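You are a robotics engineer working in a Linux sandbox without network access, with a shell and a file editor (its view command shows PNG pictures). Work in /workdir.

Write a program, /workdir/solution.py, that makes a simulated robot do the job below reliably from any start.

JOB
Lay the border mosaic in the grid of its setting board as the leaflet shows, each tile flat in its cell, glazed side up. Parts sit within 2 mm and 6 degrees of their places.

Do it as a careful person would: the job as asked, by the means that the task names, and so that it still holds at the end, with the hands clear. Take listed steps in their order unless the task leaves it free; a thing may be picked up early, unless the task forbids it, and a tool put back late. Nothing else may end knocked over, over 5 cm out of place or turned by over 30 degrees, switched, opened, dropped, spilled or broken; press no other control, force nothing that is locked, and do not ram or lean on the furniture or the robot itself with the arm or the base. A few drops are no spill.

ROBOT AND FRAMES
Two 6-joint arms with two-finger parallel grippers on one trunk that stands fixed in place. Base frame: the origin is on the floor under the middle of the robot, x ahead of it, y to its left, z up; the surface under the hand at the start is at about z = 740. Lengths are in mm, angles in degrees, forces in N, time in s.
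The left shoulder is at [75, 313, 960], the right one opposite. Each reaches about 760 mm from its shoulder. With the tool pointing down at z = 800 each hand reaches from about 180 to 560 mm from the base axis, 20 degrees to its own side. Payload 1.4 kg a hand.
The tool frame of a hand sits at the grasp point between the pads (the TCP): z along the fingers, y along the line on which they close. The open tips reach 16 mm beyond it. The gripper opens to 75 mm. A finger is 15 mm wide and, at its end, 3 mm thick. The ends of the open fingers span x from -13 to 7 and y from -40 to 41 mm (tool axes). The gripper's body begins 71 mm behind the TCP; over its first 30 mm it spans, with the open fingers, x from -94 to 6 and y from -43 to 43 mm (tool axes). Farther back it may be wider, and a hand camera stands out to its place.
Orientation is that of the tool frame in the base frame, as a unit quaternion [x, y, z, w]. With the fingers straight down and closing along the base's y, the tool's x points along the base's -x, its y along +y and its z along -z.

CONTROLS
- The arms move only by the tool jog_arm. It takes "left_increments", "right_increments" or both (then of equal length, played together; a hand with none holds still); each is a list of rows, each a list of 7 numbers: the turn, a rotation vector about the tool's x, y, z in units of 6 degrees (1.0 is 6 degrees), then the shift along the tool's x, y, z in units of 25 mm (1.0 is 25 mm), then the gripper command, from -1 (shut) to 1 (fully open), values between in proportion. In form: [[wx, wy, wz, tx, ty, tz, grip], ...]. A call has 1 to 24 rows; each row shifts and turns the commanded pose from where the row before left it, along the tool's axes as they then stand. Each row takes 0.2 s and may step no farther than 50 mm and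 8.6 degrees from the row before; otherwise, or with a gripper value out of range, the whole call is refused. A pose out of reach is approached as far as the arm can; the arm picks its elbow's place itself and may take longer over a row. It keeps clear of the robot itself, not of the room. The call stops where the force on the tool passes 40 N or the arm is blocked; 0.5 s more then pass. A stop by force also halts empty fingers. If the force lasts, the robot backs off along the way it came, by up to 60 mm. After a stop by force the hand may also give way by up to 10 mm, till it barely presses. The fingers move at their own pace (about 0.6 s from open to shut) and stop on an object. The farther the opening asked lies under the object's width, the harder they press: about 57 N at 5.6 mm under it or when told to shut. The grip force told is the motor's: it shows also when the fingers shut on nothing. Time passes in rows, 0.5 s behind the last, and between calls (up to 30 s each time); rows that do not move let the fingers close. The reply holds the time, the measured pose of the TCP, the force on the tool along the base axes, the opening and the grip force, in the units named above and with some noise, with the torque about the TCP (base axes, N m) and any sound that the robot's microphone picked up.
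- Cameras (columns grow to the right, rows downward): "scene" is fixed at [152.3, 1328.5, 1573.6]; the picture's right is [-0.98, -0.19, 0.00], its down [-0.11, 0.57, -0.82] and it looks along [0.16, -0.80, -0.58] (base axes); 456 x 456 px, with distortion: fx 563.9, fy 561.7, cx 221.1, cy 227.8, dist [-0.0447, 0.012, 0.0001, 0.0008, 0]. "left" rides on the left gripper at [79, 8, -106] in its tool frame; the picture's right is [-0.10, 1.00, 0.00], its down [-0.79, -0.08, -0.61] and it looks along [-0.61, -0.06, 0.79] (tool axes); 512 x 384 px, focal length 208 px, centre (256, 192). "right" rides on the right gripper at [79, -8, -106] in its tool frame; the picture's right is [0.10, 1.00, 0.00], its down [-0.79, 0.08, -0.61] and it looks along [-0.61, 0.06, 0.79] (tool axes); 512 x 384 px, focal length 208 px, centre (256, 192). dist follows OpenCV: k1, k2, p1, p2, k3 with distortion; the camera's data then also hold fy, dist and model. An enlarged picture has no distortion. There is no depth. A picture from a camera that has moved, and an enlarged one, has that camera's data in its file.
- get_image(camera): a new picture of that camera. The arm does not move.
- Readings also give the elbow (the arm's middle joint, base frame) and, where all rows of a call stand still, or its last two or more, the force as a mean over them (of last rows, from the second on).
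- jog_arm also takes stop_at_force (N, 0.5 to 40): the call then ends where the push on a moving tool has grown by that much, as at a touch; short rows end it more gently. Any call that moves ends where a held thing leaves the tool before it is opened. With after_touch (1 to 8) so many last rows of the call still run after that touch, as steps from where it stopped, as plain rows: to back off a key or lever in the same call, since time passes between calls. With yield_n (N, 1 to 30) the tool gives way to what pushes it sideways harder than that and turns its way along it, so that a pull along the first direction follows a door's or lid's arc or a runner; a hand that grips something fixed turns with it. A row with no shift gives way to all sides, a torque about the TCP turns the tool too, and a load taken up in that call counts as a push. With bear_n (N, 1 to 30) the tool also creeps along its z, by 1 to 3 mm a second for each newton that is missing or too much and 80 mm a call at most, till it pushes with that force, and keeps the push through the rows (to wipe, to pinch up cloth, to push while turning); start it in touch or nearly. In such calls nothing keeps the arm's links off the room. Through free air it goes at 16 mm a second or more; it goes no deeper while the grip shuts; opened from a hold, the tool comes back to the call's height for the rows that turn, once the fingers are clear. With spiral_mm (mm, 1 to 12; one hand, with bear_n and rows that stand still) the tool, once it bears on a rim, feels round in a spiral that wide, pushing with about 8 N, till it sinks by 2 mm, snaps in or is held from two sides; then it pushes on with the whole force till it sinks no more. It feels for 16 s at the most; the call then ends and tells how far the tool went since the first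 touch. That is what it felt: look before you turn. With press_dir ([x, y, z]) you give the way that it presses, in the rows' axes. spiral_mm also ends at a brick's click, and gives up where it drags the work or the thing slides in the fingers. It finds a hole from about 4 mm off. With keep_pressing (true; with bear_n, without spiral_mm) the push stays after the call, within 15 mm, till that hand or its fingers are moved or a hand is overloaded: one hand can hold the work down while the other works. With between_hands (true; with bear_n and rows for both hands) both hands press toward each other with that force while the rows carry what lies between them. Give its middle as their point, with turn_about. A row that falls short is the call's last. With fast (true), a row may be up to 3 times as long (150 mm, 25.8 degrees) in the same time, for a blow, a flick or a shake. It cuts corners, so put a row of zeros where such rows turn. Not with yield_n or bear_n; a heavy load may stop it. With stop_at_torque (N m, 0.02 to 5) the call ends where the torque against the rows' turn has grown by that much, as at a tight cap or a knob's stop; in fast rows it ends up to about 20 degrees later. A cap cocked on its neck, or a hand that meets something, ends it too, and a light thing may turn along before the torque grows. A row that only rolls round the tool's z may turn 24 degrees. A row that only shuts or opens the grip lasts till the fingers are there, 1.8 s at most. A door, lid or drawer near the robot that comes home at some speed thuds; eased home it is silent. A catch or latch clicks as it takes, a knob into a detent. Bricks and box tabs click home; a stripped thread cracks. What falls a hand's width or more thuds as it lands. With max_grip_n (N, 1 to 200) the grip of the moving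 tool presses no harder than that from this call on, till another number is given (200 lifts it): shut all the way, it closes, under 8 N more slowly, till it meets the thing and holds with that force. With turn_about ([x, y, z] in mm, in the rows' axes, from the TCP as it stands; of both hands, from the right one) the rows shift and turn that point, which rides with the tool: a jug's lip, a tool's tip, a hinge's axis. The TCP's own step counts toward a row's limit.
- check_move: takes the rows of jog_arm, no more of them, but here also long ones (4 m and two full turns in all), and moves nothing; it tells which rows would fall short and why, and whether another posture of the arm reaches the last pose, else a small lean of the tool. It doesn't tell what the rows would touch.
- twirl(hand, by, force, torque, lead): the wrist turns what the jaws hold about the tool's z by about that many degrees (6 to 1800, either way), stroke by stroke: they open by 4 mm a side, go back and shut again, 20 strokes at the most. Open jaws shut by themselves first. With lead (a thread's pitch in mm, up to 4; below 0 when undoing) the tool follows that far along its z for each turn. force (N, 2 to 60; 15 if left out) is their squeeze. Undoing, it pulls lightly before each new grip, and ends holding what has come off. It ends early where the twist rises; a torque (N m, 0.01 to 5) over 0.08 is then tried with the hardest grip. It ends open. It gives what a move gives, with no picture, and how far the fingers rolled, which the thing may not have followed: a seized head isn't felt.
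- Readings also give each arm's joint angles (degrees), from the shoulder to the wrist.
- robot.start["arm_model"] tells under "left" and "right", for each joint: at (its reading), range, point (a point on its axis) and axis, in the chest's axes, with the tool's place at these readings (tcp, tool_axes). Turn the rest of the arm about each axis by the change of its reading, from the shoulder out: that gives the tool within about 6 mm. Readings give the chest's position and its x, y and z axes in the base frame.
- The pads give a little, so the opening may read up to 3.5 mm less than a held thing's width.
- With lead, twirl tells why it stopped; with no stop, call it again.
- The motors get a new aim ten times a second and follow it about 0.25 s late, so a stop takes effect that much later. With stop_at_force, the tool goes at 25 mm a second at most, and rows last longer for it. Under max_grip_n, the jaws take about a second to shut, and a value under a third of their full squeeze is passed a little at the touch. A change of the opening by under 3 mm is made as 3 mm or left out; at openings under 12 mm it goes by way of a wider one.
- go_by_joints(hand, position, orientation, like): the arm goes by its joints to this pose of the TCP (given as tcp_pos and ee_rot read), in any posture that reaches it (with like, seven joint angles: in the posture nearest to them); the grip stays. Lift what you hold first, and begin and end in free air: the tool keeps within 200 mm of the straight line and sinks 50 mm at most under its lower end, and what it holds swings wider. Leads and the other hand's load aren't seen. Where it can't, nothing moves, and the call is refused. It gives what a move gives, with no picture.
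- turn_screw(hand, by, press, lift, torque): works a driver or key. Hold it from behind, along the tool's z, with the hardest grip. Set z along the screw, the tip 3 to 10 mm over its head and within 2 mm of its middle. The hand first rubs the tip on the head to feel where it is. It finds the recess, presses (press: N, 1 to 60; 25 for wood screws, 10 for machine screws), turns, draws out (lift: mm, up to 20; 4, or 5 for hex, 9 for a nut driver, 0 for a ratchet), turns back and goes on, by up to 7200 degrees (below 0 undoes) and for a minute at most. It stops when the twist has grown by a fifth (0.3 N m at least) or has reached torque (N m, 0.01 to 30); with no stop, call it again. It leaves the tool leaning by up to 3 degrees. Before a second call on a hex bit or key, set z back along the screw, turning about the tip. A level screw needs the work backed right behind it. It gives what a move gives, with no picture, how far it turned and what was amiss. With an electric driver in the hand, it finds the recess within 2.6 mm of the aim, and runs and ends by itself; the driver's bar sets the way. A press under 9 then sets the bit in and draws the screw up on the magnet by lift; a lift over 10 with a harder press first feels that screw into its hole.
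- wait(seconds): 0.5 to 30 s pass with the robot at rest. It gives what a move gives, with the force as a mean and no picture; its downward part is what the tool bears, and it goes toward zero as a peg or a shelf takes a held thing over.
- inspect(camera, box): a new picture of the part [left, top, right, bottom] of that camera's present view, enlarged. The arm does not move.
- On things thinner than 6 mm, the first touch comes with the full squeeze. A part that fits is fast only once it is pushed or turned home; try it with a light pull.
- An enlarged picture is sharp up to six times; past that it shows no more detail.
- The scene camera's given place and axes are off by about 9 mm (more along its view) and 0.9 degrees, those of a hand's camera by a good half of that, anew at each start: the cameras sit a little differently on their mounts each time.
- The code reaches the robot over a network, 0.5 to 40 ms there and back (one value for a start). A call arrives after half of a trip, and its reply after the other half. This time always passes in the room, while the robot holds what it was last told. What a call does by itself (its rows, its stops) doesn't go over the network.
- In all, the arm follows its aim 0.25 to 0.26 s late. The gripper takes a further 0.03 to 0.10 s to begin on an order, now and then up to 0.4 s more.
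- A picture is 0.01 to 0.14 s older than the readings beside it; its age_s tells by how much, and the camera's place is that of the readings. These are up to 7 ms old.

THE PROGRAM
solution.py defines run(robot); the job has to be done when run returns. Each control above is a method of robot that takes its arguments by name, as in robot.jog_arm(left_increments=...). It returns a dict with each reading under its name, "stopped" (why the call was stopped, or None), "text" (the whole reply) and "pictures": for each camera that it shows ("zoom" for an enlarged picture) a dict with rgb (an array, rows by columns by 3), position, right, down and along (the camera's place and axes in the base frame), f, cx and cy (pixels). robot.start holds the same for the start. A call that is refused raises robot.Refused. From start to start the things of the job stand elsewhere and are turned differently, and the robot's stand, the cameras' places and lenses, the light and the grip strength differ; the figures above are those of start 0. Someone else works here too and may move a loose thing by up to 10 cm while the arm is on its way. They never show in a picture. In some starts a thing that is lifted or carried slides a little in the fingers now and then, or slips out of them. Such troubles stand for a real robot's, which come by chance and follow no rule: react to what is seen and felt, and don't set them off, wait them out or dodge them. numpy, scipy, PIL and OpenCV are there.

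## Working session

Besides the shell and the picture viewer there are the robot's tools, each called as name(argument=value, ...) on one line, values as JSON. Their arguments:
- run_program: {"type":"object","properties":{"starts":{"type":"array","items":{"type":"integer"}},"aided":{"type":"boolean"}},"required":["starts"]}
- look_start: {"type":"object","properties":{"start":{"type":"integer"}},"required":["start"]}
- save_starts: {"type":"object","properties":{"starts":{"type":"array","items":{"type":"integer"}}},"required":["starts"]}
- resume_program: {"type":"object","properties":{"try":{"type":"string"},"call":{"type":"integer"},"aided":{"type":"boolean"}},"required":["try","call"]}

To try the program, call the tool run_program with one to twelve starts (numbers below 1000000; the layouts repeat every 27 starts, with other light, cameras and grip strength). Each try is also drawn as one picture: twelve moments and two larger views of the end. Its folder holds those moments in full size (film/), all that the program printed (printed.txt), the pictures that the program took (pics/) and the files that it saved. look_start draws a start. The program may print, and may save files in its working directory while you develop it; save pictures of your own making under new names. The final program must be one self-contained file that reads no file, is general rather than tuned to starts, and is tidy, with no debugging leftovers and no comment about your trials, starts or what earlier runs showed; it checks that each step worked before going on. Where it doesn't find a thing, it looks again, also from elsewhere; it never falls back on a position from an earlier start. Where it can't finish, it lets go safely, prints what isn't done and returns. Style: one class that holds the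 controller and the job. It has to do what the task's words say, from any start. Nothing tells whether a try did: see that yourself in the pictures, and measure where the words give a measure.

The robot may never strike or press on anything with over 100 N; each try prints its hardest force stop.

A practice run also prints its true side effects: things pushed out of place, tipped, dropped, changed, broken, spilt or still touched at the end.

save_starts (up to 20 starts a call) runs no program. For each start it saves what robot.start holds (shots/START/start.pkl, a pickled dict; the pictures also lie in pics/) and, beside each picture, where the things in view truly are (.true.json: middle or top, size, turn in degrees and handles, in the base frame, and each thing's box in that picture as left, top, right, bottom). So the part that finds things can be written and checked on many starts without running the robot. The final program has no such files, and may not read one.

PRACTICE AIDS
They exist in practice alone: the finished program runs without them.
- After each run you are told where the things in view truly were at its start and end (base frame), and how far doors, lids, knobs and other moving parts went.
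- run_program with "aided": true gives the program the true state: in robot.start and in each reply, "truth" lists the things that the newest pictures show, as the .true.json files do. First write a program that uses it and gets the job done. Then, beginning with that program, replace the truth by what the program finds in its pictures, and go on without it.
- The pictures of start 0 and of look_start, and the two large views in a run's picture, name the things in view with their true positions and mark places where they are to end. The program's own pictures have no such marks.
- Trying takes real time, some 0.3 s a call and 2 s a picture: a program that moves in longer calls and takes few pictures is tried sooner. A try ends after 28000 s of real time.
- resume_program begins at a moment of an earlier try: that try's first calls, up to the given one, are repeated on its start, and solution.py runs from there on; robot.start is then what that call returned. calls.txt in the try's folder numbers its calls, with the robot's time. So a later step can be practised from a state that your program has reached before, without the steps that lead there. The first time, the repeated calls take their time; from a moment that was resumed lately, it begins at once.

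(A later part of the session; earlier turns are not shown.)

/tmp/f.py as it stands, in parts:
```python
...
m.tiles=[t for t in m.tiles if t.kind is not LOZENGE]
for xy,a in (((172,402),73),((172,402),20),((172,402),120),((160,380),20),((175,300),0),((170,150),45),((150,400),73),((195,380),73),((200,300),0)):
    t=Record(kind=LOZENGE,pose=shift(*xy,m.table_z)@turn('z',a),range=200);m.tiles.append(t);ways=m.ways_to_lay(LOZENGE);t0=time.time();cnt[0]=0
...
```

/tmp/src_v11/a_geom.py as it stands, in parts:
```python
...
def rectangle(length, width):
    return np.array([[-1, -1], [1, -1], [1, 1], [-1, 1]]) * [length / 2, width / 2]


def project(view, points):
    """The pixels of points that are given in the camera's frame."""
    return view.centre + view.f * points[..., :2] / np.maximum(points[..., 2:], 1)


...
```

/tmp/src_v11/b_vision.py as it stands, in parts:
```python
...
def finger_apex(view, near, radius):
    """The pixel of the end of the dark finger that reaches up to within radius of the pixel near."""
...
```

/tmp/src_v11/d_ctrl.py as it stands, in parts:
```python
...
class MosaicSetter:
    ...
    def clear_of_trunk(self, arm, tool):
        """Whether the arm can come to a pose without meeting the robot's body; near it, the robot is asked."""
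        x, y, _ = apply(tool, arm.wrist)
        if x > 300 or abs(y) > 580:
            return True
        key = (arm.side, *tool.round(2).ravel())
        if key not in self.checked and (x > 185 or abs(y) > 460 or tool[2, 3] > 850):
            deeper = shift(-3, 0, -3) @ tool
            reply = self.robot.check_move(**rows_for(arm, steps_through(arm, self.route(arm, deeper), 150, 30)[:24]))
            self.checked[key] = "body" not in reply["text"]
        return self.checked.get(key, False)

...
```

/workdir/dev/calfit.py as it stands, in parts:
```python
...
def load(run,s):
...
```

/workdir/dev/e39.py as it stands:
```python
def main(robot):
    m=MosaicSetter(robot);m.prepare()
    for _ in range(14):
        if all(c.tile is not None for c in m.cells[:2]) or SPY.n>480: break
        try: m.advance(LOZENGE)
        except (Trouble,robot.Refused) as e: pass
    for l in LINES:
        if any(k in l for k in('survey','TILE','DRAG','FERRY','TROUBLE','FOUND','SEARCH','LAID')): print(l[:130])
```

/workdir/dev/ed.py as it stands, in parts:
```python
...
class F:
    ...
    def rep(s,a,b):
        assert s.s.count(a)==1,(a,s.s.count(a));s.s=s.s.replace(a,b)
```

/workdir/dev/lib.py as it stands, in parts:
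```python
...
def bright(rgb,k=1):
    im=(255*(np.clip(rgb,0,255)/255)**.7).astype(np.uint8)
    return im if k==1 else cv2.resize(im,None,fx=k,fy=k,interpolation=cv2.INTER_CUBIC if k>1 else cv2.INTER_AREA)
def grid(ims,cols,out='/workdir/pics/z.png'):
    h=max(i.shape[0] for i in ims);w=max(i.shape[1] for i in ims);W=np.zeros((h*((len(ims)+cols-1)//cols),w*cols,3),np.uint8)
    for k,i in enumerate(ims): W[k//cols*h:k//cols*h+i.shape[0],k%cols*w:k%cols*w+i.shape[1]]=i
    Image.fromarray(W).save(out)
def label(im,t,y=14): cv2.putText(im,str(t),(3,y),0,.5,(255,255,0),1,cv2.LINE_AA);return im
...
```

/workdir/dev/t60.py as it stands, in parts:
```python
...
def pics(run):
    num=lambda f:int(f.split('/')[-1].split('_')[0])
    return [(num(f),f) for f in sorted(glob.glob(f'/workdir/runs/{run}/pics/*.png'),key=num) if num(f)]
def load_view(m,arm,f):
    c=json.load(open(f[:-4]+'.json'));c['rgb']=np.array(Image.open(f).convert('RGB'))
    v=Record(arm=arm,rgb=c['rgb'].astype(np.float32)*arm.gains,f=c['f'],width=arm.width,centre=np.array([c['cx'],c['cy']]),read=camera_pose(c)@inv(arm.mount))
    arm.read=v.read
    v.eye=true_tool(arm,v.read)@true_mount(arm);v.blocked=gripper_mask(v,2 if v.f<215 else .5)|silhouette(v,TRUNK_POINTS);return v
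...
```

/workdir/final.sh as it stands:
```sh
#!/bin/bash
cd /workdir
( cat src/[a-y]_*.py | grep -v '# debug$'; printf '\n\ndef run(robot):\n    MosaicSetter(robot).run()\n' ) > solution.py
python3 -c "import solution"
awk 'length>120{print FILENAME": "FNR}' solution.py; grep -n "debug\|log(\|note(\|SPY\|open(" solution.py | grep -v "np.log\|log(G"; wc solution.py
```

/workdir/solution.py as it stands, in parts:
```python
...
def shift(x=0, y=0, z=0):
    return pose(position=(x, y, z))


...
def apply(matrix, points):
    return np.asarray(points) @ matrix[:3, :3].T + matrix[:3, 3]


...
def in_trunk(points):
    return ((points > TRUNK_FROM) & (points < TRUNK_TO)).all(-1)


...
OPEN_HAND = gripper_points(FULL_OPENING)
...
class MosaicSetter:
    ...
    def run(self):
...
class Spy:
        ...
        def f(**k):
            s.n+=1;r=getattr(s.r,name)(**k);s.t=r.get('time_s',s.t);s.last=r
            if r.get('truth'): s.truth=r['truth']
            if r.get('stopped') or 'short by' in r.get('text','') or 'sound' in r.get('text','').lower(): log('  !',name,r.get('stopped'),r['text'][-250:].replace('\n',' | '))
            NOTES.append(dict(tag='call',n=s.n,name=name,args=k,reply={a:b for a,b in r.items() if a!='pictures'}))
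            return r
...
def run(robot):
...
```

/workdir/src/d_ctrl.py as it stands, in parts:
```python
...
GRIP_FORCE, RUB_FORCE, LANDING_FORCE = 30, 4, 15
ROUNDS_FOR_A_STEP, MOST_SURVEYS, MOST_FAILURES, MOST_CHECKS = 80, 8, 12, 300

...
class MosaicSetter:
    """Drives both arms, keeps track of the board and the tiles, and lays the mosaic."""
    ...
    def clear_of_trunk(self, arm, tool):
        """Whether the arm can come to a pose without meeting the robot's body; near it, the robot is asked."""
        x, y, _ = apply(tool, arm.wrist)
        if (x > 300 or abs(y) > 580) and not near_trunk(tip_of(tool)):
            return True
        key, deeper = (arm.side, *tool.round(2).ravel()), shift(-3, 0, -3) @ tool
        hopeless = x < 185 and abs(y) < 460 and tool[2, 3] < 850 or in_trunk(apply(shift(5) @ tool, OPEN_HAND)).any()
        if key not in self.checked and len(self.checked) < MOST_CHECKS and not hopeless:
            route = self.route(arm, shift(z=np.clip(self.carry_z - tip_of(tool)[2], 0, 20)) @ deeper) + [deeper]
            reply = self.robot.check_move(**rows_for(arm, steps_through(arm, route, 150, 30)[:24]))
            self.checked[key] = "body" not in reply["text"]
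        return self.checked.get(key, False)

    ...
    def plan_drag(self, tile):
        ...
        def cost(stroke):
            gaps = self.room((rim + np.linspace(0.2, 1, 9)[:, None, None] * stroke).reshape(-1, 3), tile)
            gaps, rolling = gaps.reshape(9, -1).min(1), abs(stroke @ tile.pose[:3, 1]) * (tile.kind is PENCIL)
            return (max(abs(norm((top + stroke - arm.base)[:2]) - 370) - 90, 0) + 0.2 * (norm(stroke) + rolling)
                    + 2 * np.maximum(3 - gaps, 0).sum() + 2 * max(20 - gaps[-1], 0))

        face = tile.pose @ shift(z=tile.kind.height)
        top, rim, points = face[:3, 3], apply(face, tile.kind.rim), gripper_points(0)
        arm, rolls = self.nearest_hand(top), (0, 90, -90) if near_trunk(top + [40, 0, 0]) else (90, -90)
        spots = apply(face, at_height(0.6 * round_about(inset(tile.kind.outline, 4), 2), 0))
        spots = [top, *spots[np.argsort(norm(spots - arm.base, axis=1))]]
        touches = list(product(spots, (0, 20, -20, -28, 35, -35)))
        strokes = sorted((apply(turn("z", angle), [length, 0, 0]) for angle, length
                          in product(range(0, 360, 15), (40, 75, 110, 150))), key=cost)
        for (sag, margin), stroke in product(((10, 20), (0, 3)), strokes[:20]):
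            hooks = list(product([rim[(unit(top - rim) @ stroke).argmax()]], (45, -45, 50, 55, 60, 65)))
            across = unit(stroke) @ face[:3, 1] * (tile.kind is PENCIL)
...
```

```bash
cd /workdir; sed -i 's/(0, 90, -90) if near_trunk(top + \[40, 0, 0\]) else (90, -90)/(0,) if near_trunk(top) else (90, -90)/' src/d_ctrl.py; sed -i 's/((200,300),0))/((200,300),0),((220,300),0),((240,100),0),((230,460),0),((100,460),0))/' /tmp/f.py; python3 /tmp/f.py | grep -A2 -v ferry | grep -v ferry| cut -c1-220; ./build.sh dev/e39.py
```

```text
[116, 147, 156, 221, 285, 350, 393]
(172, 402) 73 way None [0]
  drag (np.float64(19.99999999999997), np.float64(42.0), array([185.8 , 397.78, 754.02]), array([  0., 150.,   0.]), array([203.77, 397.78, 799.07])) 0.23272085189819336 [3]
(172, 402) 20 way None [0]
  drag (np.float64(19.99999999999997), np.float64(42.0), array([181.72, 405.54, 754.02]), array([ 38.82, 144.89,   0.  ]), array([181.72, 405.54, 799.07])) 0.25108814239501953 [5]
(172, 402) 120 way None [0]
  drag (np.float64(19.99999999999997), np.float64(42.0), array([184.5 , 409.22, 754.02]), array([ 38.82, 144.89,   0.  ]), array([184.5 , 409.22, 799.07])) 0.2448408603668213 [5]
(160, 380) 20 way None [0]
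  drag None 1.8708198070526123 [0]
(175, 300) 0 way None [0]
  drag (np.float64(28.0), np.float64(-0.0), array([175.  , 300.  , 754.02]), array([  0., 150.,   0.]), array([176.92, 300.  , 799.84])) 1.5063424110412598 [3]
(170, 150) 45 way None [0]
  drag (np.float64(28.0), np.float64(-27.0), array([177.31, 157.31, 754.02]), array([ 106.07, -106.07,    0.  ]), array([195.  , 157.31, 799.84])) 1.4108147621154785 [3]
(150, 400) 73 way None [0]
  drag (np.float64(35.0), np.float64(48.0), array([163.8 , 395.78, 754.02]), array([ 38.82, 144.89,   0.  ]), array([205.59, 395.78, 800.46])) 0.9756669998168945 [3]
(195, 380) 73 way None [0]
  drag (np.float64(19.99999999999997), np.float64(31.0), array([186.59, 377.17, 754.02]), array([  0., 150.,   0.]), array([197.39, 377.17, 799.07])) 0.3950154781341553 [3]
(200, 300) 0 way None [0]
  drag (np.float64(19.99999999999997), np.float64(-0.0), array([189.66, 300.  , 754.02]), array([  -0., -150.,    0.]), array([189.66, 300.  , 799.07])) 1.130462646484375 [3]
(220, 300) 0 way None [0]
  drag None 3.528331995010376 [0]
(240, 100) 0 way (-10, 3.5, np.float64(-54.0)) [2]
  drag (np.float64(0.0), np.float64(-48.0), array([240.  , 100.  , 754.02]), array([ 20.  , -34.64,   0.  ]), array([240.  , 100.  , 797.02])) 0.15807485580444336 [5]
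(230, 460) 0 way (10, 3.5, np.float64(126.0)) [3]
  drag (np.float64(0.0), np.float64(43.0), array([224.83, 467.22, 754.02]), array([-75. , 129.9,   0. ]), array([224.83, 467.22, 797.02])) 0.2169477939605713 [6]
(100, 460) 0 way (-20, 3.5, np.float64(54.0)) [2]
  drag (np.float64(19.99999999999997), np.float64(76.0), array([100.  , 460.  , 754.02]), array([106.07, 106.07,   0.  ]), array([100.  , 460.  , 799.07])) 0.16184759140014648 [5]
```

run_program(starts=[43,70], aided=true)

```text
start 43: the program ran to its end; ended at 242 s after 224 calls; force stops 0; side effects: none; picture: runs/042_start43/film.png
truly, at the start (base frame, mm): wide bar tile middle [256.0, -79.0, 745.0], turned 86.0 degrees; lozenge tile middle [522.0, 139.0, 745.0], turned -119.0 degrees; narrow bar tile middle [467.0, 392.0, 745.0], turned -65.0 degrees; narrow bar tile middle [210.0, 81.0, 745.0], turned -145.0 degrees; corner tile middle [329.0, 60.0, 745.0], turned -43.0 degrees; corner tile middle [376.0, 1.0, 745.0], turned 22.0 degrees; corner tile middle [419.0, 559.0, 745.0], turned -110.0 degrees; corner tile middle [522.0, 785.0, 745.0], turned 162.0 degrees; pencil tile middle [526.0, 301.0, 747.0], turned 92.0 degrees; pencil tile middle [562.0, -46.0, 747.0], turned 39.0 degrees; wide bar tile middle [430.0, 478.0, 745.0], turned 19.0 degrees; lozenge tile middle [185.0, 407.0, 745.0], turned 69.0 degrees; narrow bar tile middle [241.0, -119.0, 745.0], turned -95.0 degrees; narrow bar tile middle [447.0, -146.0, 745.0], turned 123.0 degrees; corner tile middle [345.0, 733.0, 745.0], turned 52.0 degrees; corner tile middle [245.0, 630.0, 745.0], turned 103.0 degrees
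truly, at the end (base frame, mm): lozenge tile middle [308.0, 376.0, 767.0], turned -90.0 degrees; narrow bar tile middle [467.0, 392.0, 745.0], turned -65.0 degrees; corner tile middle [329.0, 60.0, 745.0], turned -43.0 degrees; corner tile middle [376.0, 1.0, 745.0], turned 22.0 degrees; corner tile middle [419.0, 559.0, 745.0], turned -110.0 degrees; corner tile middle [522.0, 785.0, 745.0], turned 162.0 degrees; pencil tile middle [526.0, 301.0, 747.0], turned 92.0 degrees; pencil tile middle [562.0, -46.0, 747.0], turned 39.0 degrees; wide bar tile middle [430.0, 478.0, 745.0], turned 19.0 degrees; lozenge tile middle [308.0, 235.0, 767.0], turned 90.0 degrees; narrow bar tile middle [447.0, -146.0, 745.0], turned 123.0 degrees; corner tile middle [345.0, 733.0, 745.0], turned 52.0 degrees; corner tile middle [245.0, 630.0, 745.0], turned 103.0 degrees; corner tile middle [291.0, 539.0, 745.0], turned -130.0 degrees; pencil tile middle [403.0, 308.0, 747.0], turned -93.0 degrees; pencil tile middle [440.0, 258.0, 747.0], turned 91.0 degrees
 129  133.2 survey [2, 4, 4, 2, 4, 4]
 132  139.2 TILE lozenge [513.83 140.27 742.66  63.06] (3.5, 0, 36)
 162  164.8 LAID lozenge [-0.01  0.12 -0.3  -0.15  0.63 -0.42] [-0.55 -0.39 -0.06 -0.22] 0.59
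 167  173.6 TILE lozenge [171.49 401.84 742.66  72.76] None
 169  173.6 DRAG left 20.00 [  0. 150.   0.]
 173  180.1 TROUBLE Trouble the lozenge isn't where it was
 177  185.3 SEARCH lozenge [171.49 401.84 742.66] lozenge [170.13 403.21 742.66  72.76] 0.90
 181  188.1 FOUND lozenge [170.32 400.82 741.79] 68.83 1.87 1.30
 181  188.1 TILE lozenge [170.63 401.38 742.66  68.83] None
 183  188.1 DRAG left 20.00 [  0. 150.   0.]
 199  216.4 SEARCH lozenge [170.54 552.89 742.66] lozenge [170.09 555.53 742.66  72.76] 0.92
 202  219.2 FOUND lozenge [170.08 556.12 740.89] 71.14 0.96 1.54
 203  219.2 TILE lozenge [169.8  555.52 742.66  71.14] (3.5, 0, 36)
calls 224 sim 241.5 real 485 cpu 29

start 70: the program ran to its end; ended at 261 s after 258 calls; force stops 0; side effects: none; picture: runs/042_start70/film.png
truly, at the start (base frame, mm): wide bar tile middle [256.0, -79.0, 745.0], turned 86.0 degrees; lozenge tile middle [522.0, 139.0, 745.0], turned -119.0 degrees; narrow bar tile middle [467.0, 392.0, 745.0], turned -65.0 degrees; narrow bar tile middle [210.0, 81.0, 745.0], turned -145.0 degrees; corner tile middle [329.0, 60.0, 745.0], turned -43.0 degrees; corner tile middle [376.0, 1.0, 745.0], turned 22.0 degrees; corner tile middle [419.0, 559.0, 745.0], turned -110.0 degrees; corner tile middle [522.0, 785.0, 745.0], turned 162.0 degrees; pencil tile middle [526.0, 301.0, 747.0], turned 92.0 degrees; pencil tile middle [562.0, -46.0, 747.0], turned 39.0 degrees; wide bar tile middle [430.0, 478.0, 745.0], turned 19.0 degrees; lozenge tile middle [185.0, 407.0, 745.0], turned 69.0 degrees; narrow bar tile middle [241.0, -119.0, 745.0], turned -95.0 degrees; narrow bar tile middle [447.0, -146.0, 745.0], turned 123.0 degrees; corner tile middle [345.0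, 733.0, 745.0], turned 52.0 degrees; corner tile middle [245.0, 630.0, 745.0], turned 103.0 degrees
truly, at the end (base frame, mm): wide bar tile middle [256.0, -79.0, 745.0], turned 86.0 degrees; lozenge tile middle [308.0, 376.0, 767.0], turned -90.0 degrees; narrow bar tile middle [467.0, 392.0, 745.0], turned -65.0 degrees; narrow bar tile middle [210.0, 81.0, 745.0], turned -145.0 degrees; corner tile middle [329.0, 60.0, 745.0], turned -43.0 degrees; corner tile middle [376.0, 1.0, 745.0], turned 22.0 degrees; corner tile middle [419.0, 559.0, 745.0], turned -110.0 degrees; corner tile middle [522.0, 785.0, 745.0], turned 162.0 degrees; pencil tile middle [526.0, 301.0, 747.0], turned 92.0 degrees; wide bar tile middle [430.0, 478.0, 745.0], turned 19.0 degrees; lozenge tile middle [309.0, 235.0, 767.0], turned 90.0 degrees; narrow bar tile middle [447.0, -146.0, 745.0], turned 123.0 degrees; corner tile middle [345.0, 733.0, 745.0], turned 52.0 degrees; corner tile middle [245.0, 630.0, 745.0], turned 103.0 degrees; corner tile middle [309.0, 1.0, 745.0], turned 66.0 degrees; corner tile middle [291.0, 539.0, 745.0], turned -130.0 degrees
 123  127.7 survey [2, 4, 4, 2, 4, 4]
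 126  133.6 TILE lozenge [513.65 140.05 742.59  63.06] (3.5, 0, 36)
 182  175.2 LAID lozenge [ 0.1  -0.41 -0.6  -0.26  0.62 -0.11] [-0.84 -0.74 -0.36 -0.46] 0.52
 187  183.8 TILE lozenge [169.71 402.45 742.59  72.76] None
 189  183.8 DRAG left 20.00 [  0. 150.   0.]
 192  189.2 TROUBLE Trouble the lozenge isn't where it was
 196  194.4 SEARCH lozenge [169.71 402.45 742.59] lozenge [171.21 402.45 742.59  72.76] 0.89
 200  197.1 FOUND lozenge [170.12 400.44 741.84] 68.50 2.20 1.26
 200  197.1 TILE lozenge [170.41 400.89 742.59  68.5 ] None
 202  197.1 DRAG left 20.00 [  0. 150.   0.]
 218  226.1 SEARCH lozenge [170.42 551.71 742.59] lozenge [170.42 554.71 742.59  77.61] 0.89
 222  229.8 FOUND lozenge [171.28 555.26 740.07] 74.02 1.08 1.47
 223  229.8 TILE lozenge [170.82 554.34 742.59  74.02] (3.5, 0, 36)
calls 258 sim 261.0 real 542 cpu 31
```

```bash
cd /workdir; cat > /tmp/ed3.py <<'E'
exec(open('dev/ed.py').read())
with F('src/d_ctrl.py') as f:
    f.rep('''        hopeless = x < 185 and abs(y) < 460 and tool[2, 3] < 850 or in_trunk(apply(shift(5) @ tool, OPEN_HAND)).any()
        if key not in self.checked and len(self.checked) < MOST_CHECKS and not hopeless:
''','''        if key not in self.checked and (x > 185 or abs(y) > 460 or tool[2, 3] > 850):
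''')
    f.rep("MOST_FAILURES, MOST_CHECKS = 80, 8, 12, 300","MOST_FAILURES = 80, 8, 12")
E
python3 /tmp/ed3.py; diff /tmp/src_v10/d_ctrl.py src/d_ctrl.py; ./final.sh; cp solution.py /tmp/final_v12.py; cp -r src /tmp/src_v12; python3 -m pyflakes solution.py 2>&1 | head; tail -8 solution.py
```

```text
7c7
< ROUNDS_FOR_A_STEP = 80
---
> ROUNDS_FOR_A_STEP, MOST_SURVEYS, MOST_FAILURES = 80, 8, 12
80c80
<         """The pose straight above this one at which the open hand and its load clear board and tiles."""
---
>         """The pose above this one at which the open hand and its load clear board, tiles and the trunk's plate."""
82c82,84
<         return shift(z=max(self.carry_z + swing - apply(tool, OPEN_HAND)[:, 2].min(), 0)) @ tool
---
>         tool = shift(z=max(self.carry_z + swing - apply(tool, OPEN_HAND)[:, 2].min(), 0)) @ tool
>         points = apply(shift(-8) @ tool, OPEN_HAND)
>         return shift((TRUNK_TO[0] - points[in_trunk(points), 0]).max(initial=0)) @ tool
341c343
<         """Looks over the table with both hands until enough() holds; each survey looks from other places."""
---
>         """Looks over the table, then under the trunk's plate, until enough() holds; each time from other places."""
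356a359,362
>         for arm, y in product(self.hands, (400, 240, 80)):
>             spot = np.array([TRUNK_TO[0] + 15, (y + offset) * np.sign(arm.base[1]), self.table_z])
>             if not enough() and self.look_from(arm, spot, heading(spot - arm.base), 120):
>                 self.observe(self.snap(arm))
375a382
>         Near the trunk it may be rolled and drawn back too, so that it sees as far under the plate as it can.
378,382c385,393
<         for lean, facing, roll in product(leans, facings, (90, -90)):
<             goal = hand_pose(point, facing, lean) @ turn("z", roll * (lean > 20)) @ shift(-12, 0, -distance)
<             sight = np.linspace(point + [0, 0, 30], apply(goal, arm.mount[:3, 3]), 12)
<             if self.clearance(sight, 0) > -20 and self.can_look_from(arm, goal):
<                 return self.go_to(arm, goal, 50)
---
>         sights = product((45, 25, -20), (0, 30, 60)) if near_trunk(point) else [(-20, 0)]
>         for (under, back), lean, facing, roll in product(sights, leans, facings, (0, 90, -90)):
>             if (lean > 20) == bool(roll) or roll and near_trunk(point):
>                 goal = hand_pose(point, facing, lean) @ turn("z", roll) @ shift(-12, 0, -distance - back)
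>                 eye = apply(goal, arm.mount[:3, 3])
>                 if (not in_trunk(np.linspace(point - [under, 0, 0], eye, 40)).any()
>                         and self.clearance(np.linspace(point + [0, 0, 30], eye, 12), 0) > -20
>                         and self.can_look_from(arm, goal)):
>                     return self.go_to(arm, goal, 50)
493c504
<         if x > 300 or abs(y) > 580:
---
>         if (x > 300 or abs(y) > 580) and not near_trunk(tip_of(tool)):
495c506
<         key = (arm.side, *tool.round(2).ravel())
---
>         key, deeper = (arm.side, *tool.round(2).ravel()), shift(-3, 0, -3) @ tool
497,498c508,509
<             deeper = shift(-3, 0, -3) @ tool
<             reply = self.robot.check_move(**rows_for(arm, steps_through(arm, self.route(arm, deeper), 150, 30)[:24]))
---
>             route = self.route(arm, shift(z=np.clip(self.carry_z - tip_of(tool)[2], 0, 20)) @ deeper) + [deeper]
>             reply = self.robot.check_move(**rows_for(arm, steps_through(arm, route, 150, 30)[:24]))
621c632
<         so the hand is given room for that if there is any.
---
>         so the hand is given room for that if there is any. The hand is rolled, save to get under the trunk's plate.
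631c642
<         arm = self.nearest_hand(top)
---
>         arm, rolls = self.nearest_hand(top), (0,) if near_trunk(top) else (90, -90)
633c644,645
<         touches = list(product([top, *spots[np.argsort(norm(spots - arm.base, axis=1))]], (0, 20, -20, 35, -35)))
---
>         spots = [top, *spots[np.argsort(norm(spots - arm.base, axis=1))]]
>         touches = list(product(spots, (0, 20, -20, -28, 35, -35)))
641c653
<             for (spot, lean), facing, roll in product(touches + hooks, (1, 0.5, 0), (90, -90)):
---
>             for (spot, lean), facing, roll in product(touches + hooks, (1, 0.5, 0), rolls):
1122c1134,1135
<             if rounds[kind.name] > ROUNDS_FOR_A_STEP:
---
>             if (rounds[kind.name] > ROUNDS_FOR_A_STEP or self.surveys > MOST_SURVEYS
>                     or any(self.failures(tile) > MOST_FAILURES for tile in self.tiles)):
  2058  13089 108444 solution.py
python3.13: No module named pyflakes
            with suppress(Trouble, self.robot.Refused):
                self.put_back()
                self.park(arm)



def run(robot):
    MosaicSetter(robot).run()
```

```bash
cd /workdir; cat final.sh; python3 - <<'E'
s=open('solution.py').read().replace("\n\n\n\ndef run(robot)","\n\n\ndef run(robot)");open('solution.py','w').write(s)
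E
cp solution.py /tmp/final_v12.py; head -24 solution.py; python3 -c "
import solution; print('ok')"; grep -n "debug\|log(\|note(" solution.py
```

```text
#!/bin/bash
cd /workdir
( cat src/[a-y]_*.py | grep -v '# debug$'; printf '\n\ndef run(robot):\n    MosaicSetter(robot).run()\n' ) > solution.py
python3 -c "import solution"
awk 'length>120{print FILENAME": "FNR}' solution.py; grep -n "debug\|log(\|note(\|SPY\|open(" solution.py | grep -v "np.log\|log(G"; wc solution.py
"""Lays the border mosaic into the grid of its setting board.

Lengths are in mm and angles in degrees. Poses are 4 x 4 matrices. The frame of a tile sits in the
middle of its underside; that of the board in the middle of its grid, with x along it and z up.
"""
from collections import Counter
from contextlib import suppress
from itertools import groupby, product
from types import SimpleNamespace as Record

import cv2
import numpy as np
from numpy.linalg import inv, norm
from scipy.ndimage import gaussian_filter1d, map_coordinates, maximum_filter1d
from scipy.optimize import least_squares, linprog
from scipy.spatial.transform import Rotation


# ------------------------------------------------------------------------------------ geometry

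def pose(rotation=np.eye(3), position=(0, 0, 0)):
    matrix = np.eye(4)
    matrix[:3, :3], matrix[:3, 3] = rotation, np.ravel(position)
    return matrix
ok
520:# For each surface, against the table round it: log(G/R), log(G/B), and the range of log(G).
524:# The usual log(G) of the upper faces by which the light on the board is gauged.
529:    red, green, blue = np.log(cv2.GaussianBlur(rgb, (0, 0), blur) + 4).transpose(2, 0, 1)
```

run_program(starts=[18,19])

```text
start 18: the program ran to its end; ended at 1631 s after 1566 calls; force stops 0; side effects: none; picture: runs/043_start18/film.png
truly, at the start (base frame, mm): wide bar tile middle [528.0, 22.0, 745.0], turned 126.0 degrees; lozenge tile middle [236.0, -70.0, 745.0], turned 52.0 degrees; narrow bar tile middle [308.0, 583.0, 745.0], turned -49.0 degrees; narrow bar tile middle [596.0, -18.0, 745.0], turned 13.0 degrees; corner tile middle [422.0, -85.0, 745.0], turned 48.0 degrees; corner tile middle [587.0, -189.0, 745.0], turned 176.0 degrees; corner tile middle [286.0, 353.0, 745.0], turned -69.0 degrees; corner tile middle [390.0, 545.0, 745.0], turned 161.0 degrees; pencil tile middle [527.0, 184.0, 747.0], turned 113.0 degrees; pencil tile middle [464.0, 62.0, 747.0], turned -92.0 degrees; wide bar tile middle [388.0, 469.0, 745.0], turned -69.0 degrees; lozenge tile middle [502.0, 370.0, 745.0], turned 172.0 degrees; narrow bar tile middle [230.0, 73.0, 745.0], turned 49.0 degrees; narrow bar tile middle [699.0, -74.0, 745.0], turned -95.0 degrees; corner tile middle [242.0, 448.0, 745.0], turned 23.0 degrees; corner tile middle [572.0, 565.0, 745.0], turned 110.0 degrees
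truly, at the end (base frame, mm): wide bar tile middle [358.0, 136.0, 767.0], turned 90.0 degrees; lozenge tile middle [358.0, 225.0, 767.0], turned 90.0 degrees; narrow bar tile middle [358.0, 179.0, 767.0], turned 90.0 degrees; narrow bar tile middle [358.0, 160.0, 767.0], turned -90.0 degrees; corner tile middle [375.0, 246.0, 767.0], turned -90.0 degrees; corner tile middle [374.0, 105.0, 767.0], turned -90.0 degrees; corner tile middle [375.0, 207.0, 767.0], turned -91.0 degrees; corner tile middle [341.0, 245.0, 767.0], turned 90.0 degrees; pencil tile middle [317.0, 79.0, 769.0], turned 90.0 degrees; pencil tile middle [399.0, 221.0, 769.0], turned 90.0 degrees; wide bar tile middle [358.0, 278.0, 767.0], turned 90.0 degrees; lozenge tile middle [358.0, 85.0, 767.0], turned -90.0 degrees; narrow bar tile middle [358.0, 18.0, 767.0], turned 90.0 degrees; narrow bar tile middle [358.0, 37.0, 767.0], turned -90.0 degrees; corner tile middle [342.0, 206.0, 767.0], turned 90.0 degrees; corner tile middle [341.0, 65.0, 767.0], turned 90.0 degrees
The mosaic is laid: every tile was seen to be down in its cell.

start 19: the program ran to its end; ended at 542 s after 381 calls; force stops 0; side effects: none; picture: runs/043_start19/film.png
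truly, at the start (base frame, mm): wide bar tile middle [221.0, -182.0, 745.0], turned 118.0 degrees; lozenge tile middle [250.0, -273.0, 745.0], turned -68.0 degrees; narrow bar tile middle [382.0, 498.0, 745.0], turned 34.0 degrees; narrow bar tile middle [519.0, -363.0, 745.0], turned 77.0 degrees; corner tile middle [539.0, -149.0, 745.0], turned -54.0 degrees; corner tile middle [594.0, 36.0, 745.0], turned 134.0 degrees; corner tile middle [277.0, 355.0, 745.0], turned -73.0 degrees; corner tile middle [607.0, 318.0, 745.0], turned -161.0 degrees; pencil tile middle [495.0, 220.0, 747.0], turned 92.0 degrees; pencil tile middle [449.0, -135.0, 747.0], turned -105.0 degrees; wide bar tile middle [232.0, 554.0, 745.0], turned 158.0 degrees; lozenge tile middle [490.0, 552.0, 745.0], turned -19.0 degrees; narrow bar tile middle [253.0, -59.0, 745.0], turned 25.0 degrees; narrow bar tile middle [345.0, -175.0, 745.0], turned 157.0 degrees; corner tile middle [340.0, 586.0, 745.0], turned 74.0 degrees; corner tile middle [356.0, 370.0, 745.0], turned 116.0 degrees
truly, at the end (base frame, mm): wide bar tile middle [221.0, -182.0, 745.0], turned 118.0 degrees; lozenge tile middle [250.0, -273.0, 745.0], turned -68.0 degrees; narrow bar tile middle [382.0, 498.0, 745.0], turned 34.0 degrees; narrow bar tile middle [519.0, -363.0, 745.0], turned 77.0 degrees; corner tile middle [539.0, -149.0, 745.0], turned -54.0 degrees; corner tile middle [594.0, 36.0, 745.0], turned 134.0 degrees; corner tile middle [277.0, 355.0, 745.0], turned -73.0 degrees; corner tile middle [607.0, 318.0, 745.0], turned -161.0 degrees; pencil tile middle [495.0, 220.0, 747.0], turned 92.0 degrees; pencil tile middle [449.0, -135.0, 747.0], turned -105.0 degrees; wide bar tile middle [232.0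, 554.0, 745.0], turned 158.0 degrees; lozenge tile middle [358.0, 226.0, 767.0], turned -90.0 degrees; narrow bar tile middle [253.0, -59.0, 745.0], turned 25.0 degrees; narrow bar tile middle [345.0, -175.0, 745.0], turned 157.0 degrees; corner tile middle [340.0, 586.0, 745.0], turned 74.0 degrees; corner tile middle [356.0, 370.0, 745.0], turned 116.0 degrees
Trying again, as a lozenge seems to be out of reach.
Trying again, as a lozenge seems to be out of reach.
Trying again, as a lozenge seems to be out of reach.
Trying again, as a lozenge seems to be out of reach.
Trying again, as a lozenge seems to be out of reach.
Trying again, as a lozenge seems to be out of reach.
Trying again, as a lozenge seems to be out of reach.
Trying again, as a lozenge seems to be out of reach.
Trying again, as a lozenge seems to be out of reach.
Trying again, as a lozenge seems to be out of reach.
Trying again, as a lozenge seems to be out of reach.
Trying again, as a lozenge seems to be out of reach.
Trying again, as a lozenge seems to be out of reach.
Not done, as not every lozenge could be laid. Still to be laid: lozenge, white corner, white corner, white corner, white corner, yellow corner, yellow corner, yellow corner, yellow corner, wide bar, wide bar, narrow bar, narrow bar, narrow bar, narrow bar, pencil, pencil, pencil, pencil.
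```

```bash
cd /workdir; cat dev/t60.py; cat dev/pv.py; sed -n 136,270p src/d_ctrl.py; cut -c1-150 runs/043_start19/calls.txt | sed -n 1,150p
```

```text
exec(open('/workdir/dev/lib.py').read())
def pics(run):
    num=lambda f:int(f.split('/')[-1].split('_')[0])
    return [(num(f),f) for f in sorted(glob.glob(f'/workdir/runs/{run}/pics/*.png'),key=num) if num(f)]
def load_view(m,arm,f):
    c=json.load(open(f[:-4]+'.json'));c['rgb']=np.array(Image.open(f).convert('RGB'))
    v=Record(arm=arm,rgb=c['rgb'].astype(np.float32)*arm.gains,f=c['f'],width=arm.width,centre=np.array([c['cx'],c['cy']]),read=camera_pose(c)@inv(arm.mount))
    arm.read=v.read
    v.eye=true_tool(arm,v.read)@true_mount(arm);v.blocked=gripper_mask(v,2 if v.f<215 else .5)|silhouette(v,TRUNK_POINTS);return v
def replay(run,s,first,last,verbose=True):
    m=MosaicSetter(Record(start=pickle.load(open(f'/workdir/shots/{s}/start.pkl','rb'))));P=[p for p in pics(run) if first<=p[0]<=last]
    A={a.side:a for a in m.arms};fing={'left':[],'right':[]};taken=Counter();out=[]
    for i,(n,f) in enumerate(P):
        zoom='zoom' in f;side=(P[i+1][1] if zoom else f).split('_')[-1][:-4];arm=A[side];v=load_view(m,arm,f)
        if m.board is None:
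            z=TABLE_Z+BOARD_THICKNESS;fit=find_grid(v,v.eye,z);m.layer=arm;m.board=level(v.eye@fit.pose,z);m.board_views.append((v,fit.pose));m.calibrate();continue
        if zoom:
            m.snap=lambda *a:v;m.measure_fingers(arm,fing[side]);continue
        reach=10 if taken[side]>1 else 30
        fit=search_ribs(v,inv(v.eye)@m.board,reach)
        guess=inv(v.eye)@m.board
        ok=m.learn_from(v,reach);taken[side]+=ok;out.append((n,v,guess,fit))
        if verbose: print(n,side,ok,fit and (fit.matched,round(fit.share,2),to_vector(inv(guess)@fit.pose)),len(RIB_POINTS),round(norm(guess[:3,3])),bool(arm.finger_marks))
    return m,out
if __name__=='__main__':
    m,out=replay(sys.argv[1],sys.argv[2],int(sys.argv[3]),int(sys.argv[4]))
    print(m.arms[0].errors,m.arms[1].errors,to_vector(m.board))
    ims=[]
    for n,v,g,fit in out:
        if v.arm.side=='left': continue
        p=project(v,apply(g,RIB_POINTS));c=(p.min(0)+p.max(0))/2;x,y=np.clip(c-[85,64],0,[512-170,384-128]).astype(int)
        im=bright(v.rgb[y:y+128,x:x+170],3)
        for S,col in((g,(0,0,255)),(fit and fit.pose,(255,255,0))):
            if S is not None:
                for q in project(v,apply(S,RIB_POINTS)): cv2.circle(im,tuple(int(t) for t in (q-[x,y])*3),0,col,1)
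        ims.append(label(im,n))
    grid(ims,3)
import sys,glob,numpy as np,cv2
from PIL import Image
run=sys.argv[1];a,b=int(sys.argv[2]),int(sys.argv[3]);cnt=int(sys.argv[4]) if len(sys.argv)>4 else 12
num=lambda f:int(f.split('/')[-1].split('_')[0])
fs=sorted([f for f in glob.glob(f'/workdir/runs/{run}/pics/*.png') if a<=num(f)<=b and (len(sys.argv)<6 or sys.argv[5] in f.split('/')[-1])],key=num)
fs=[fs[int(i)] for i in np.unique(np.linspace(0,len(fs)-1,cnt).round())]
ims=[]
for f in fs:
    im=np.array(Image.open(f).convert('RGB'));im=(255*(im/255)**.7).astype(np.uint8);im=cv2.resize(im,(512,384))
    cv2.putText(im,f.split('/')[-1],(3,14),0,.5,(255,255,0),1,cv2.LINE_AA);ims.append(im)
cols=2 if len(ims)<5 else 3
W=np.zeros((384*((len(ims)+cols-1)//cols),512*cols,3),np.uint8)
for k,i in enumerate(ims): W[k//cols*384:k//cols*384+384,k%cols*512:k%cols*512+512]=i
Image.fromarray(W).save('/workdir/pics/z.png')
        """A pose that faces away from the arm's foot; bearings count towards the arm's own side."""
        bearing *= np.sign(arm.base[1])
        return hand_pose([*apply(turn("z", bearing), [radius, 0, 0])[:2] + arm.base[:2], z], bearing, lean)

    # -------------------------------------------------------------------------------- looking

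    def snap(self, arm, points=None):
        """A picture from the hand's camera, enlarged round some points in the room if these are given."""
        self.rest(arm)
        if points is None:
            picture = self.robot.get_image(camera=arm.side)["pictures"][arm.side]
        else:
            lens = self.robot.start["pictures"][arm.side]
            size = np.array(lens["rgb"].shape[1::-1])
            whole = Record(f=lens["f"], centre=np.array([lens["cx"], lens["cy"]]))
            pixels = np.clip(project(whole, apply(inv(true_tool(arm) @ true_mount(arm)), points)), 0, size)
            half = size / 2 * np.clip((np.ptp(pixels, axis=0) / size).max(), 1 / 6, 0.9)
            middle = np.clip((pixels.min(0) + pixels.max(0)) / 2, half, size - half)
            box = np.r_[middle - half, middle + half].round().tolist()
            picture = self.robot.inspect(camera=arm.side, box=box)["pictures"]["zoom"]
        view = make_view(arm, picture)
        view.blocked = gripper_mask(view, 2 if points is None else 0.5) | silhouette(view, TRUNK_POINTS)
        return view

    def close_up(self, arm, kind, tile, margin):
        """An enlarged picture of a tile with a margin, without what reaches far behind the fingers."""
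        self.rest(arm)
        points = apply(inv(true_tool(arm)) @ tile, prism(inset(kind.outline, -margin), 0, kind.height))
        return self.snap(arm, apply(true_tool(arm), np.maximum(points, [-25 - margin, -np.inf, -np.inf])))

    def calibrate(self):
        """Fits the board's pose and the errors of joints and cameras to all views of the board."""
        def misses(x):
            self.board = shift(*x[:3]) @ turn("z", x[3])
            left, right = x[4:].reshape(2, -1)
            parts = [[(x[2] - TABLE_Z - BOARD_THICKNESS) / 4], (left - right)[12:] / 0.3]
            for arm, errors in zip(self.arms, (left, right)):
                arm.errors = errors
                parts.append((errors - USUAL_ERRORS) / ERROR_SIZES)
                for point, ray in arm.finger_marks:
                    local = apply(inv(true_mount(arm)), point)
                    parts.append((local[:2] - ray * local[2]) / 0.1)
            for view, seen in self.board_views:
                tool = self.board @ inv(seen) @ inv(true_mount(view.arm))
                parts.append(to_vector(inv(true_tool(view.arm, view.read)) @ tool) / [1, 1, 0.6, 0.2, 0.2, 0.2])
            return np.concatenate(parts)

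        guess = np.r_[self.board[:3, 3], heading(self.board[:, 0]), self.arms[0].errors, self.arms[1].errors]
        misses(least_squares(misses, guess, max_nfev=8).x)

    def learn_from(self, view, reach):
        """Calibrates with a picture if it shows enough of the grid, and tells whether it does."""
        fit = search_ribs(view, inv(view.eye) @ self.board, reach)
        log("   grid", view.arm.side, float(view.f), fit and (fit.matched, round(float(fit.share), 2), to_vector(inv(inv(view.eye) @ self.board) @ fit.pose)))  # debug
        if not fit or fit.matched < 200 or fit.share < 0.6:
            return False
        self.board_views.append((view, fit.pose))
        self.calibrate()
        view.eye = true_tool(view.arm, view.read) @ true_mount(view.arm)
        return True

    def find_board(self):
        """Looks round with each hand until one of them has seen the whole grid."""
        for bearings, arm in product([(-15, 35), (-55, 85)], self.arms):
            for bearing in bearings:
                if self.go_to(arm, self.station(arm, bearing, 300, 940, 5)) and self.close_in_on_board(self.snap(arm)):
                    return
        raise Trouble("the setting board wasn't found")

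    def close_in_on_board(self, view):
        z = TABLE_Z + BOARD_THICKNESS
        for lean in (0, 0, -15, -30, -40, 15):
            points = backproject(view, view.eye, grid_pixels(view), z)[:, :2]
            if len(points) < 150:
                return False
            middle, size, angle = cv2.minAreaRect(points.astype(np.float32))
            arm = min(self.arms, key=lambda arm: norm(arm.base[:2] - middle))
            bearing, distance = heading(middle - arm.base[:2]), norm(middle - arm.base[:2])
            yaw = bearing + (angle + 90 * (size[0] > size[1]) - bearing + 90) % 180 - 90
            goal = hand_pose([*middle, z], yaw, lean + max(distance - 350, 0) / 4) @ shift(15, 0, -165)
            if joint_room(arm, goal) < 0 or not self.clear_of_trunk(arm, goal) or not self.go_to(arm, goal):
                continue
            view = self.snap(arm)
            fit = find_grid(view, view.eye, z)
            if fit:
                self.layer = arm
                self.board = level(view.eye @ fit.pose, z)
                self.board_views.append((view, fit.pose))
                self.calibrate()
                return True
        return False

    def measure_fingers(self, arm, earlier):
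        """Finds the open fingertips in the hand's camera; two pictures have to agree on them."""
        view = self.snap(arm, apply(true_tool(arm), [[0, -52, 10], [0, 52, 10]]))
        points = [np.array([5.3, side * (arm.width / 2 + 1.6), 14.7]) for side in (-1, 1)]
        pixels = [finger_apex(view, project(view, apply(inv(arm.mount), point)), 0.1 * view.f) for point in points]
        if all(pixel is not None for pixel in pixels):
            rays = (np.array(pixels) - view.centre) / view.f
            for other in earlier:
                if abs(rays - other).max() < 0.002:
                    arm.finger_marks = list(zip(points, (rays + other) / 2))
            earlier.append(rays)

    def learn_arm(self, arm, count):
        """Looks at the board in several postures, to learn how far the arm's readings are off.

        The arm that is farther from the board takes enlarged pictures of it.
        """
        self.turn_to(arm)
        offset = self.board[:2, 3] - arm.base[:2]
        section = None if arm is self.layer else apply(self.board, at_height(inset(rectangle(*GRID), -35), 0))
        fingers, taken = [], 0
        for yaw, lean, aside, height in [(0, 15, 0, 110), (35, 5, 0, 90), (80, 0, -40, 60), (60, 25, 40, 80),
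                                         (0, 0, 60, 50), (-40, 25, -50, 80), (-80, 0, 30, 60), (0, 0, -60, 50),
                                         (-20, 30, 0, 120), (20, 30, 0, 70)]:
            if taken >= count and arm.finger_marks:
                break
            for back in range(0, 400, 20):
                tip = self.board[:3, 3] + apply(turn("z", heading(offset)), [-back, aside, height + back / 5])
                facing = heading(offset) + yaw * max(1 - back / 400, 0)
                goal = hand_pose(tip + apply(turn("z", facing), [35 - lean, 0, 0]), facing, lean)
                if joint_room(arm, goal) > 8 and norm(tip_of(goal)[:2] - arm.base[:2]) < 480:
                    break
            if not self.can_look_from(arm, goal) or not self.go_to(arm, goal):
                continue
            if not arm.finger_marks:
                self.measure_fingers(arm, fingers)
            taken += self.learn_from(self.snap(arm, section), 10 if taken > 1 else 30)
        if taken and arm.finger_marks:
            view = self.snap(arm)
            arm.table_colour = table_colour(view.rgb, gripper_mask(view, 0))
            self.hands.append(arm)

    # -------------------------------------------------------------------------------- the table
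1 2.8 s jog_arm
2 4.9 s jog_arm
3 6.0 s wait
4 6.0 s get_image
5 7.2 s jog_arm
6 8.2 s wait
7 8.2 s get_image
8 10.5 s jog_arm
9 11.5 s wait
10 11.6 s inspect
11 11.6 s get_image
12 14.1 s jog_arm
13 15.1 s wait
14 15.1 s inspect
15 15.2 s get_image
16 17.8 s jog_arm
17 18.9 s wait
18 18.9 s get_image
19 21.0 s jog_arm
20 22.0 s wait
21 22.0 s get_image
22 25.1 s jog_arm
23 26.2 s wait
24 26.2 s get_image
25 28.7 s jog_arm
26 29.8 s wait
27 29.8 s get_image
28 32.4 s jog_arm
29 33.4 s wait
30 33.4 s get_image
31 36.9 s jog_arm
32 37.9 s wait
33 37.9 s get_image
34 38.7 s get_image
35 42.1 s jog_arm
36 46.6 s jog_arm
37 47.7 s wait
38 47.7 s inspect
39 47.8 s inspect
40 50.3 s jog_arm
41 51.3 s wait
42 51.4 s inspect
43 51.4 s inspect
44 54.7 s jog_arm
45 55.7 s wait
46 55.7 s inspect
47 55.8 s inspect
48 56.5 s check_move
49 58.0 s jog_arm
50 59.1 s wait
51 59.1 s inspect
52 59.2 s inspect
53 59.9 s check_move
54 62.5 s jog_arm
55 63.5 s wait
56 63.5 s inspect
57 63.6 s inspect
58 66.6 s jog_arm
59 67.6 s wait
60 67.6 s inspect
61 67.7 s inspect
62 71.0 s jog_arm
63 72.0 s wait
64 72.1 s inspect
65 72.1 s inspect
66 76.0 s jog_arm
67 77.0 s wait
68 77.0 s inspect
69 77.1 s inspect
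70 78.0 s check_move
71 80.2 s jog_arm
72 81.2 s wait
73 81.2 s inspect
74 81.3 s inspect
75 82.5 s check_move
76 84.4 s jog_arm
77 85.5 s wait
78 85.5 s inspect
79 85.6 s inspect
80 90.8 s jog_arm
81 94.2 s jog_arm
82 95.2 s wait
83 95.2 s get_image
84 98.3 s jog_arm
85 99.3 s wait
86 99.3 s get_image
87 102.4 s jog_arm
88 103.5 s wait
89 103.5 s get_image
90 105.4 s jog_arm
91 106.4 s wait
92 106.4 s get_image
93 110.2 s jog_arm
94 111.2 s wait
95 111.2 s get_image
96 114.3 s jog_arm
97 115.3 s wait
98 115.4 s get_image
99 117.9 s jog_arm
100 118.9 s wait
101 119.0 s get_image
102 120.5 s jog_arm
103 121.5 s wait
104 121.6 s get_image
105 123.7 s jog_arm
106 124.7 s wait
107 124.7 s get_image
108 125.0 s check_move
109 128.3 s jog_arm
110 129.4 s wait
111 129.4 s get_image
112 129.7 s check_move
113 135.1 s jog_arm
114 138.2 s jog_arm
115 139.3 s wait
116 139.3 s get_image
117 139.5 s check_move
118 142.4 s jog_arm
119 143.5 s wait
120 143.5 s get_image
121 143.7 s check_move
122 148.1 s jog_arm
123 149.1 s wait
124 149.1 s get_image
125 149.5 s check_move
126 152.1 s jog_arm
127 153.1 s wait
128 153.2 s get_image
129 156.1 s jog_arm
130 157.1 s wait
131 157.2 s get_image
132 159.6 s jog_arm
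133 160.6 s wait
134 160.7 s get_image
135 163.5 s jog_arm
136 164.5 s wait
137 164.5 s get_image
138 167.0 s jog_arm
139 168.0 s wait
140 168.0 s get_image
141 170.7 s jog_arm
142 171.7 s wait
143 171.8 s get_image
144 172.0 s check_move
145 173.7 s jog_arm
146 174.8 s wait
147 175.8 s wait
148 175.8 s get_image
149 179.1 s jog_arm
150 180.2 s wait
```

save_starts(starts=[19])

```text
shots/19: start.pkl, pics/000_scene.true.json, pics/000_right.true.json, pics/000_left.true.json
```

```bash
cd /workdir; ls runs/043_start19/pics | grep png | sed -n 1,45p | tr '\n' ' '; grep -n "def finger_apex" -A32 src/b_vision.py; python3 dev/pv.py 043_start19 5 22 9 zoom
```

```text
000_left.png 000_right.png 000_scene.png 005_left.png 008_left.png 012_zoom.png 013_left.png 016_zoom.png 017_left.png 021_left.png 024_left.png 028_left.png 031_left.png 035_left.png 039_left.png 040_left.png 045_zoom.png 046_zoom.png 049_zoom.png 050_zoom.png 054_zoom.png 055_zoom.png 059_zoom.png 060_zoom.png 065_zoom.png 066_zoom.png 070_zoom.png 071_zoom.png 075_zoom.png 076_zoom.png 079_zoom.png 080_zoom.png 085_zoom.png 086_zoom.png 091_zoom.png 092_zoom.png 097_left.png 101_left.png 104_left.png 108_left.png 112_left.png 115_left.png 119_left.png 122_left.png 126_left.png 136:def finger_apex(view, near, radius):
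137-    """The pixel of the end of the dark finger that reaches up to within radius of the pixel near."""
138-    brightness = cv2.GaussianBlur(view.rgb.max(2), (0, 0), 0.8)
139-    height, width = brightness.shape
140-    left, right = np.clip([near[0] - radius, near[0] + radius], 0, width).astype(int)
141-    top, bottom = np.clip([near[1] - radius, near[1] + 2 * radius], 0, height).astype(int)
142-    patch = brightness[top:bottom, left:right]
143-    limit = (np.percentile(patch[-10:], 5) + np.median(patch[:len(patch) // 3])) / 2
144-    count, labels = cv2.connectedComponents((patch < limit).astype(np.uint8))
145-    finger = labels == 1 + np.bincount(labels[-1], minlength=count + 1)[1:].argmax()
146-    rows, columns = np.nonzero(finger)
147-    if len(rows) < 100 or rows.min() == 0:
148-        return None
149-    end = rows < rows.min() + 0.008 * view.f
150-    return np.array([left + columns[end].mean(), top + rows[end].mean()]) + 0.5
151-
152-
153-def tile_edges(kind, view, seen):
154-    """Middles, directions and half lengths of short pieces of the edges that a camera sees of a tile."""
155-    eye, rings, edges = inv(seen)[:3, 3], kind.rings, []
156-    rise = np.diff(rings, axis=0)
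157-    facing = (unit(np.cross(np.roll(rings[1:], -1, 1) - rings[1:], rise)) * unit(eye - rings[1:])).sum(2)
158-    for i, j in zip(range(4), (1, 2, 3, 0)):
159-        pixels, _, normals, _ = across(view, seen, rings[:, [i, j]].mean(1), unit(rings[:, j] - rings[:, i]))
160-        faces = np.r_[(rings[0, 0] - eye) @ rise[0, 0], facing[:, i], (eye - rings[-1, 0]) @ rise[0, 0]] > 0
161-        places = []
162-        for ring, place, shown in zip(rings, pixels @ normals[0], faces[:-1] | faces[1:]):
163-            if shown and all(abs(place - other) > 2.5 for other in places):
164-                places.append(place)
165-                edges.append((ring[i], ring[j]))
166-        if max(facing[0, i], facing[0, j]) > 0.1:
167-            edges.append((rings[0, j], rings[2, j]))
168-        if kind is LOZENGE:
```

View /workdir/pics/z.png

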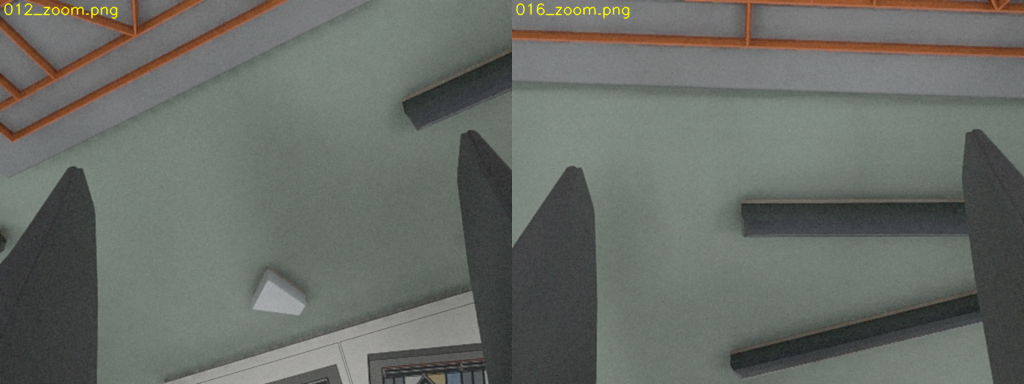

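```bash
cd /workdir; cat > /tmp/g.py <<'E'
__name__='x';exec(open('/workdir/dev/t60.py').read())
run='043_start19';F=dict(pics(run))
m=MosaicSetter(Record(start=pickle.load(open('/workdir/shots/19/start.pkl','rb'))));arm=m.arms[1];print(arm.gains,arm.width)
ims=[]
for n in (45,49,54,59,65,70,75,79,85,91):
    view=load_view(m,arm,F[n])
    points = [np.array([5.3, side * (arm.width / 2 + 1.6), 14.7]) for side in (-1, 1)]
    near=[project(view, apply(inv(arm.mount), point)) for point in points]
    px=[finger_apex(view,p,.1*view.f) for p in near]
    print(n,view.rgb.shape,round(view.f),near,[None if p is None else ((p-view.centre)/view.f*1000).round(1) for p in px])
    im=bright(view.rgb)
    for p,q in zip(near,px):
        r=int(.1*view.f);cv2.rectangle(im,(int(p[0]-r),int(p[1]-r)),(int(p[0]+r),int(p[1]+2*r)),(255,0,0),1)
        if q is not None: cv2.circle(im,tuple(q.astype(int)),3,(255,255,0),1)
    ims.append(label(cv2.resize(im,(512,384)),n))
grid(ims[:9],3)
E
python3 /tmp/g.py
```

```text
[1.05 1.   0.97] 75.0
45 (384, 512, 3) 694 [array([ 68.89, 142.26]), array([451.56, 173.82])] [array([-372.5, -183.7]), array([267. , -71.2])]
49 (384, 512, 3) 700 [array([ 84.1 , 126.61]), array([470.13, 158.45])] [array([-282.6, -112.3]), array([ 332.6, -100.4])]
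54 (384, 512, 3) 712 [array([ 74.14, 125.48]), array([467.06, 157.89])] [array([-372.2, -124.9]), array([281.8, -71.5])]
59 (384, 512, 3) 700 [array([ 65.6 , 133.31]), array([451.63, 165.15])] [None, array([298.6, -72.4])]
65 (384, 512, 3) 700 [array([ 68.9 , 133.31]), array([454.93, 165.15])] [array([-283.1, -113.3]), array([267.7, -70.5])]
70 (384, 512, 3) 700 [array([ 68.9 , 133.31]), array([454.93, 165.15])] [array([-325. , -112.1]), array([183.1, -82.9])]
75 (384, 512, 3) 704 [array([ 69.43, 134.65]), array([458.  , 166.69])] [array([-282.9, -112.3]), array([317.5, -88.4])]
79 (384, 512, 3) 704 [array([ 69.43, 141.45]), array([458.  , 173.49])] [array([-283.2, -112.2]), None]
85 (384, 512, 3) 704 [array([ 69.43, 141.45]), array([458.  , 173.49])] [array([-330.4, -147.3]), array([267.6, -71.1])]
91 (384, 512, 3) 704 [array([ 69.43, 141.45]), array([458.  , 173.49])] [array([-371.4, -134.6]), array([267.8, -71. ])]
```

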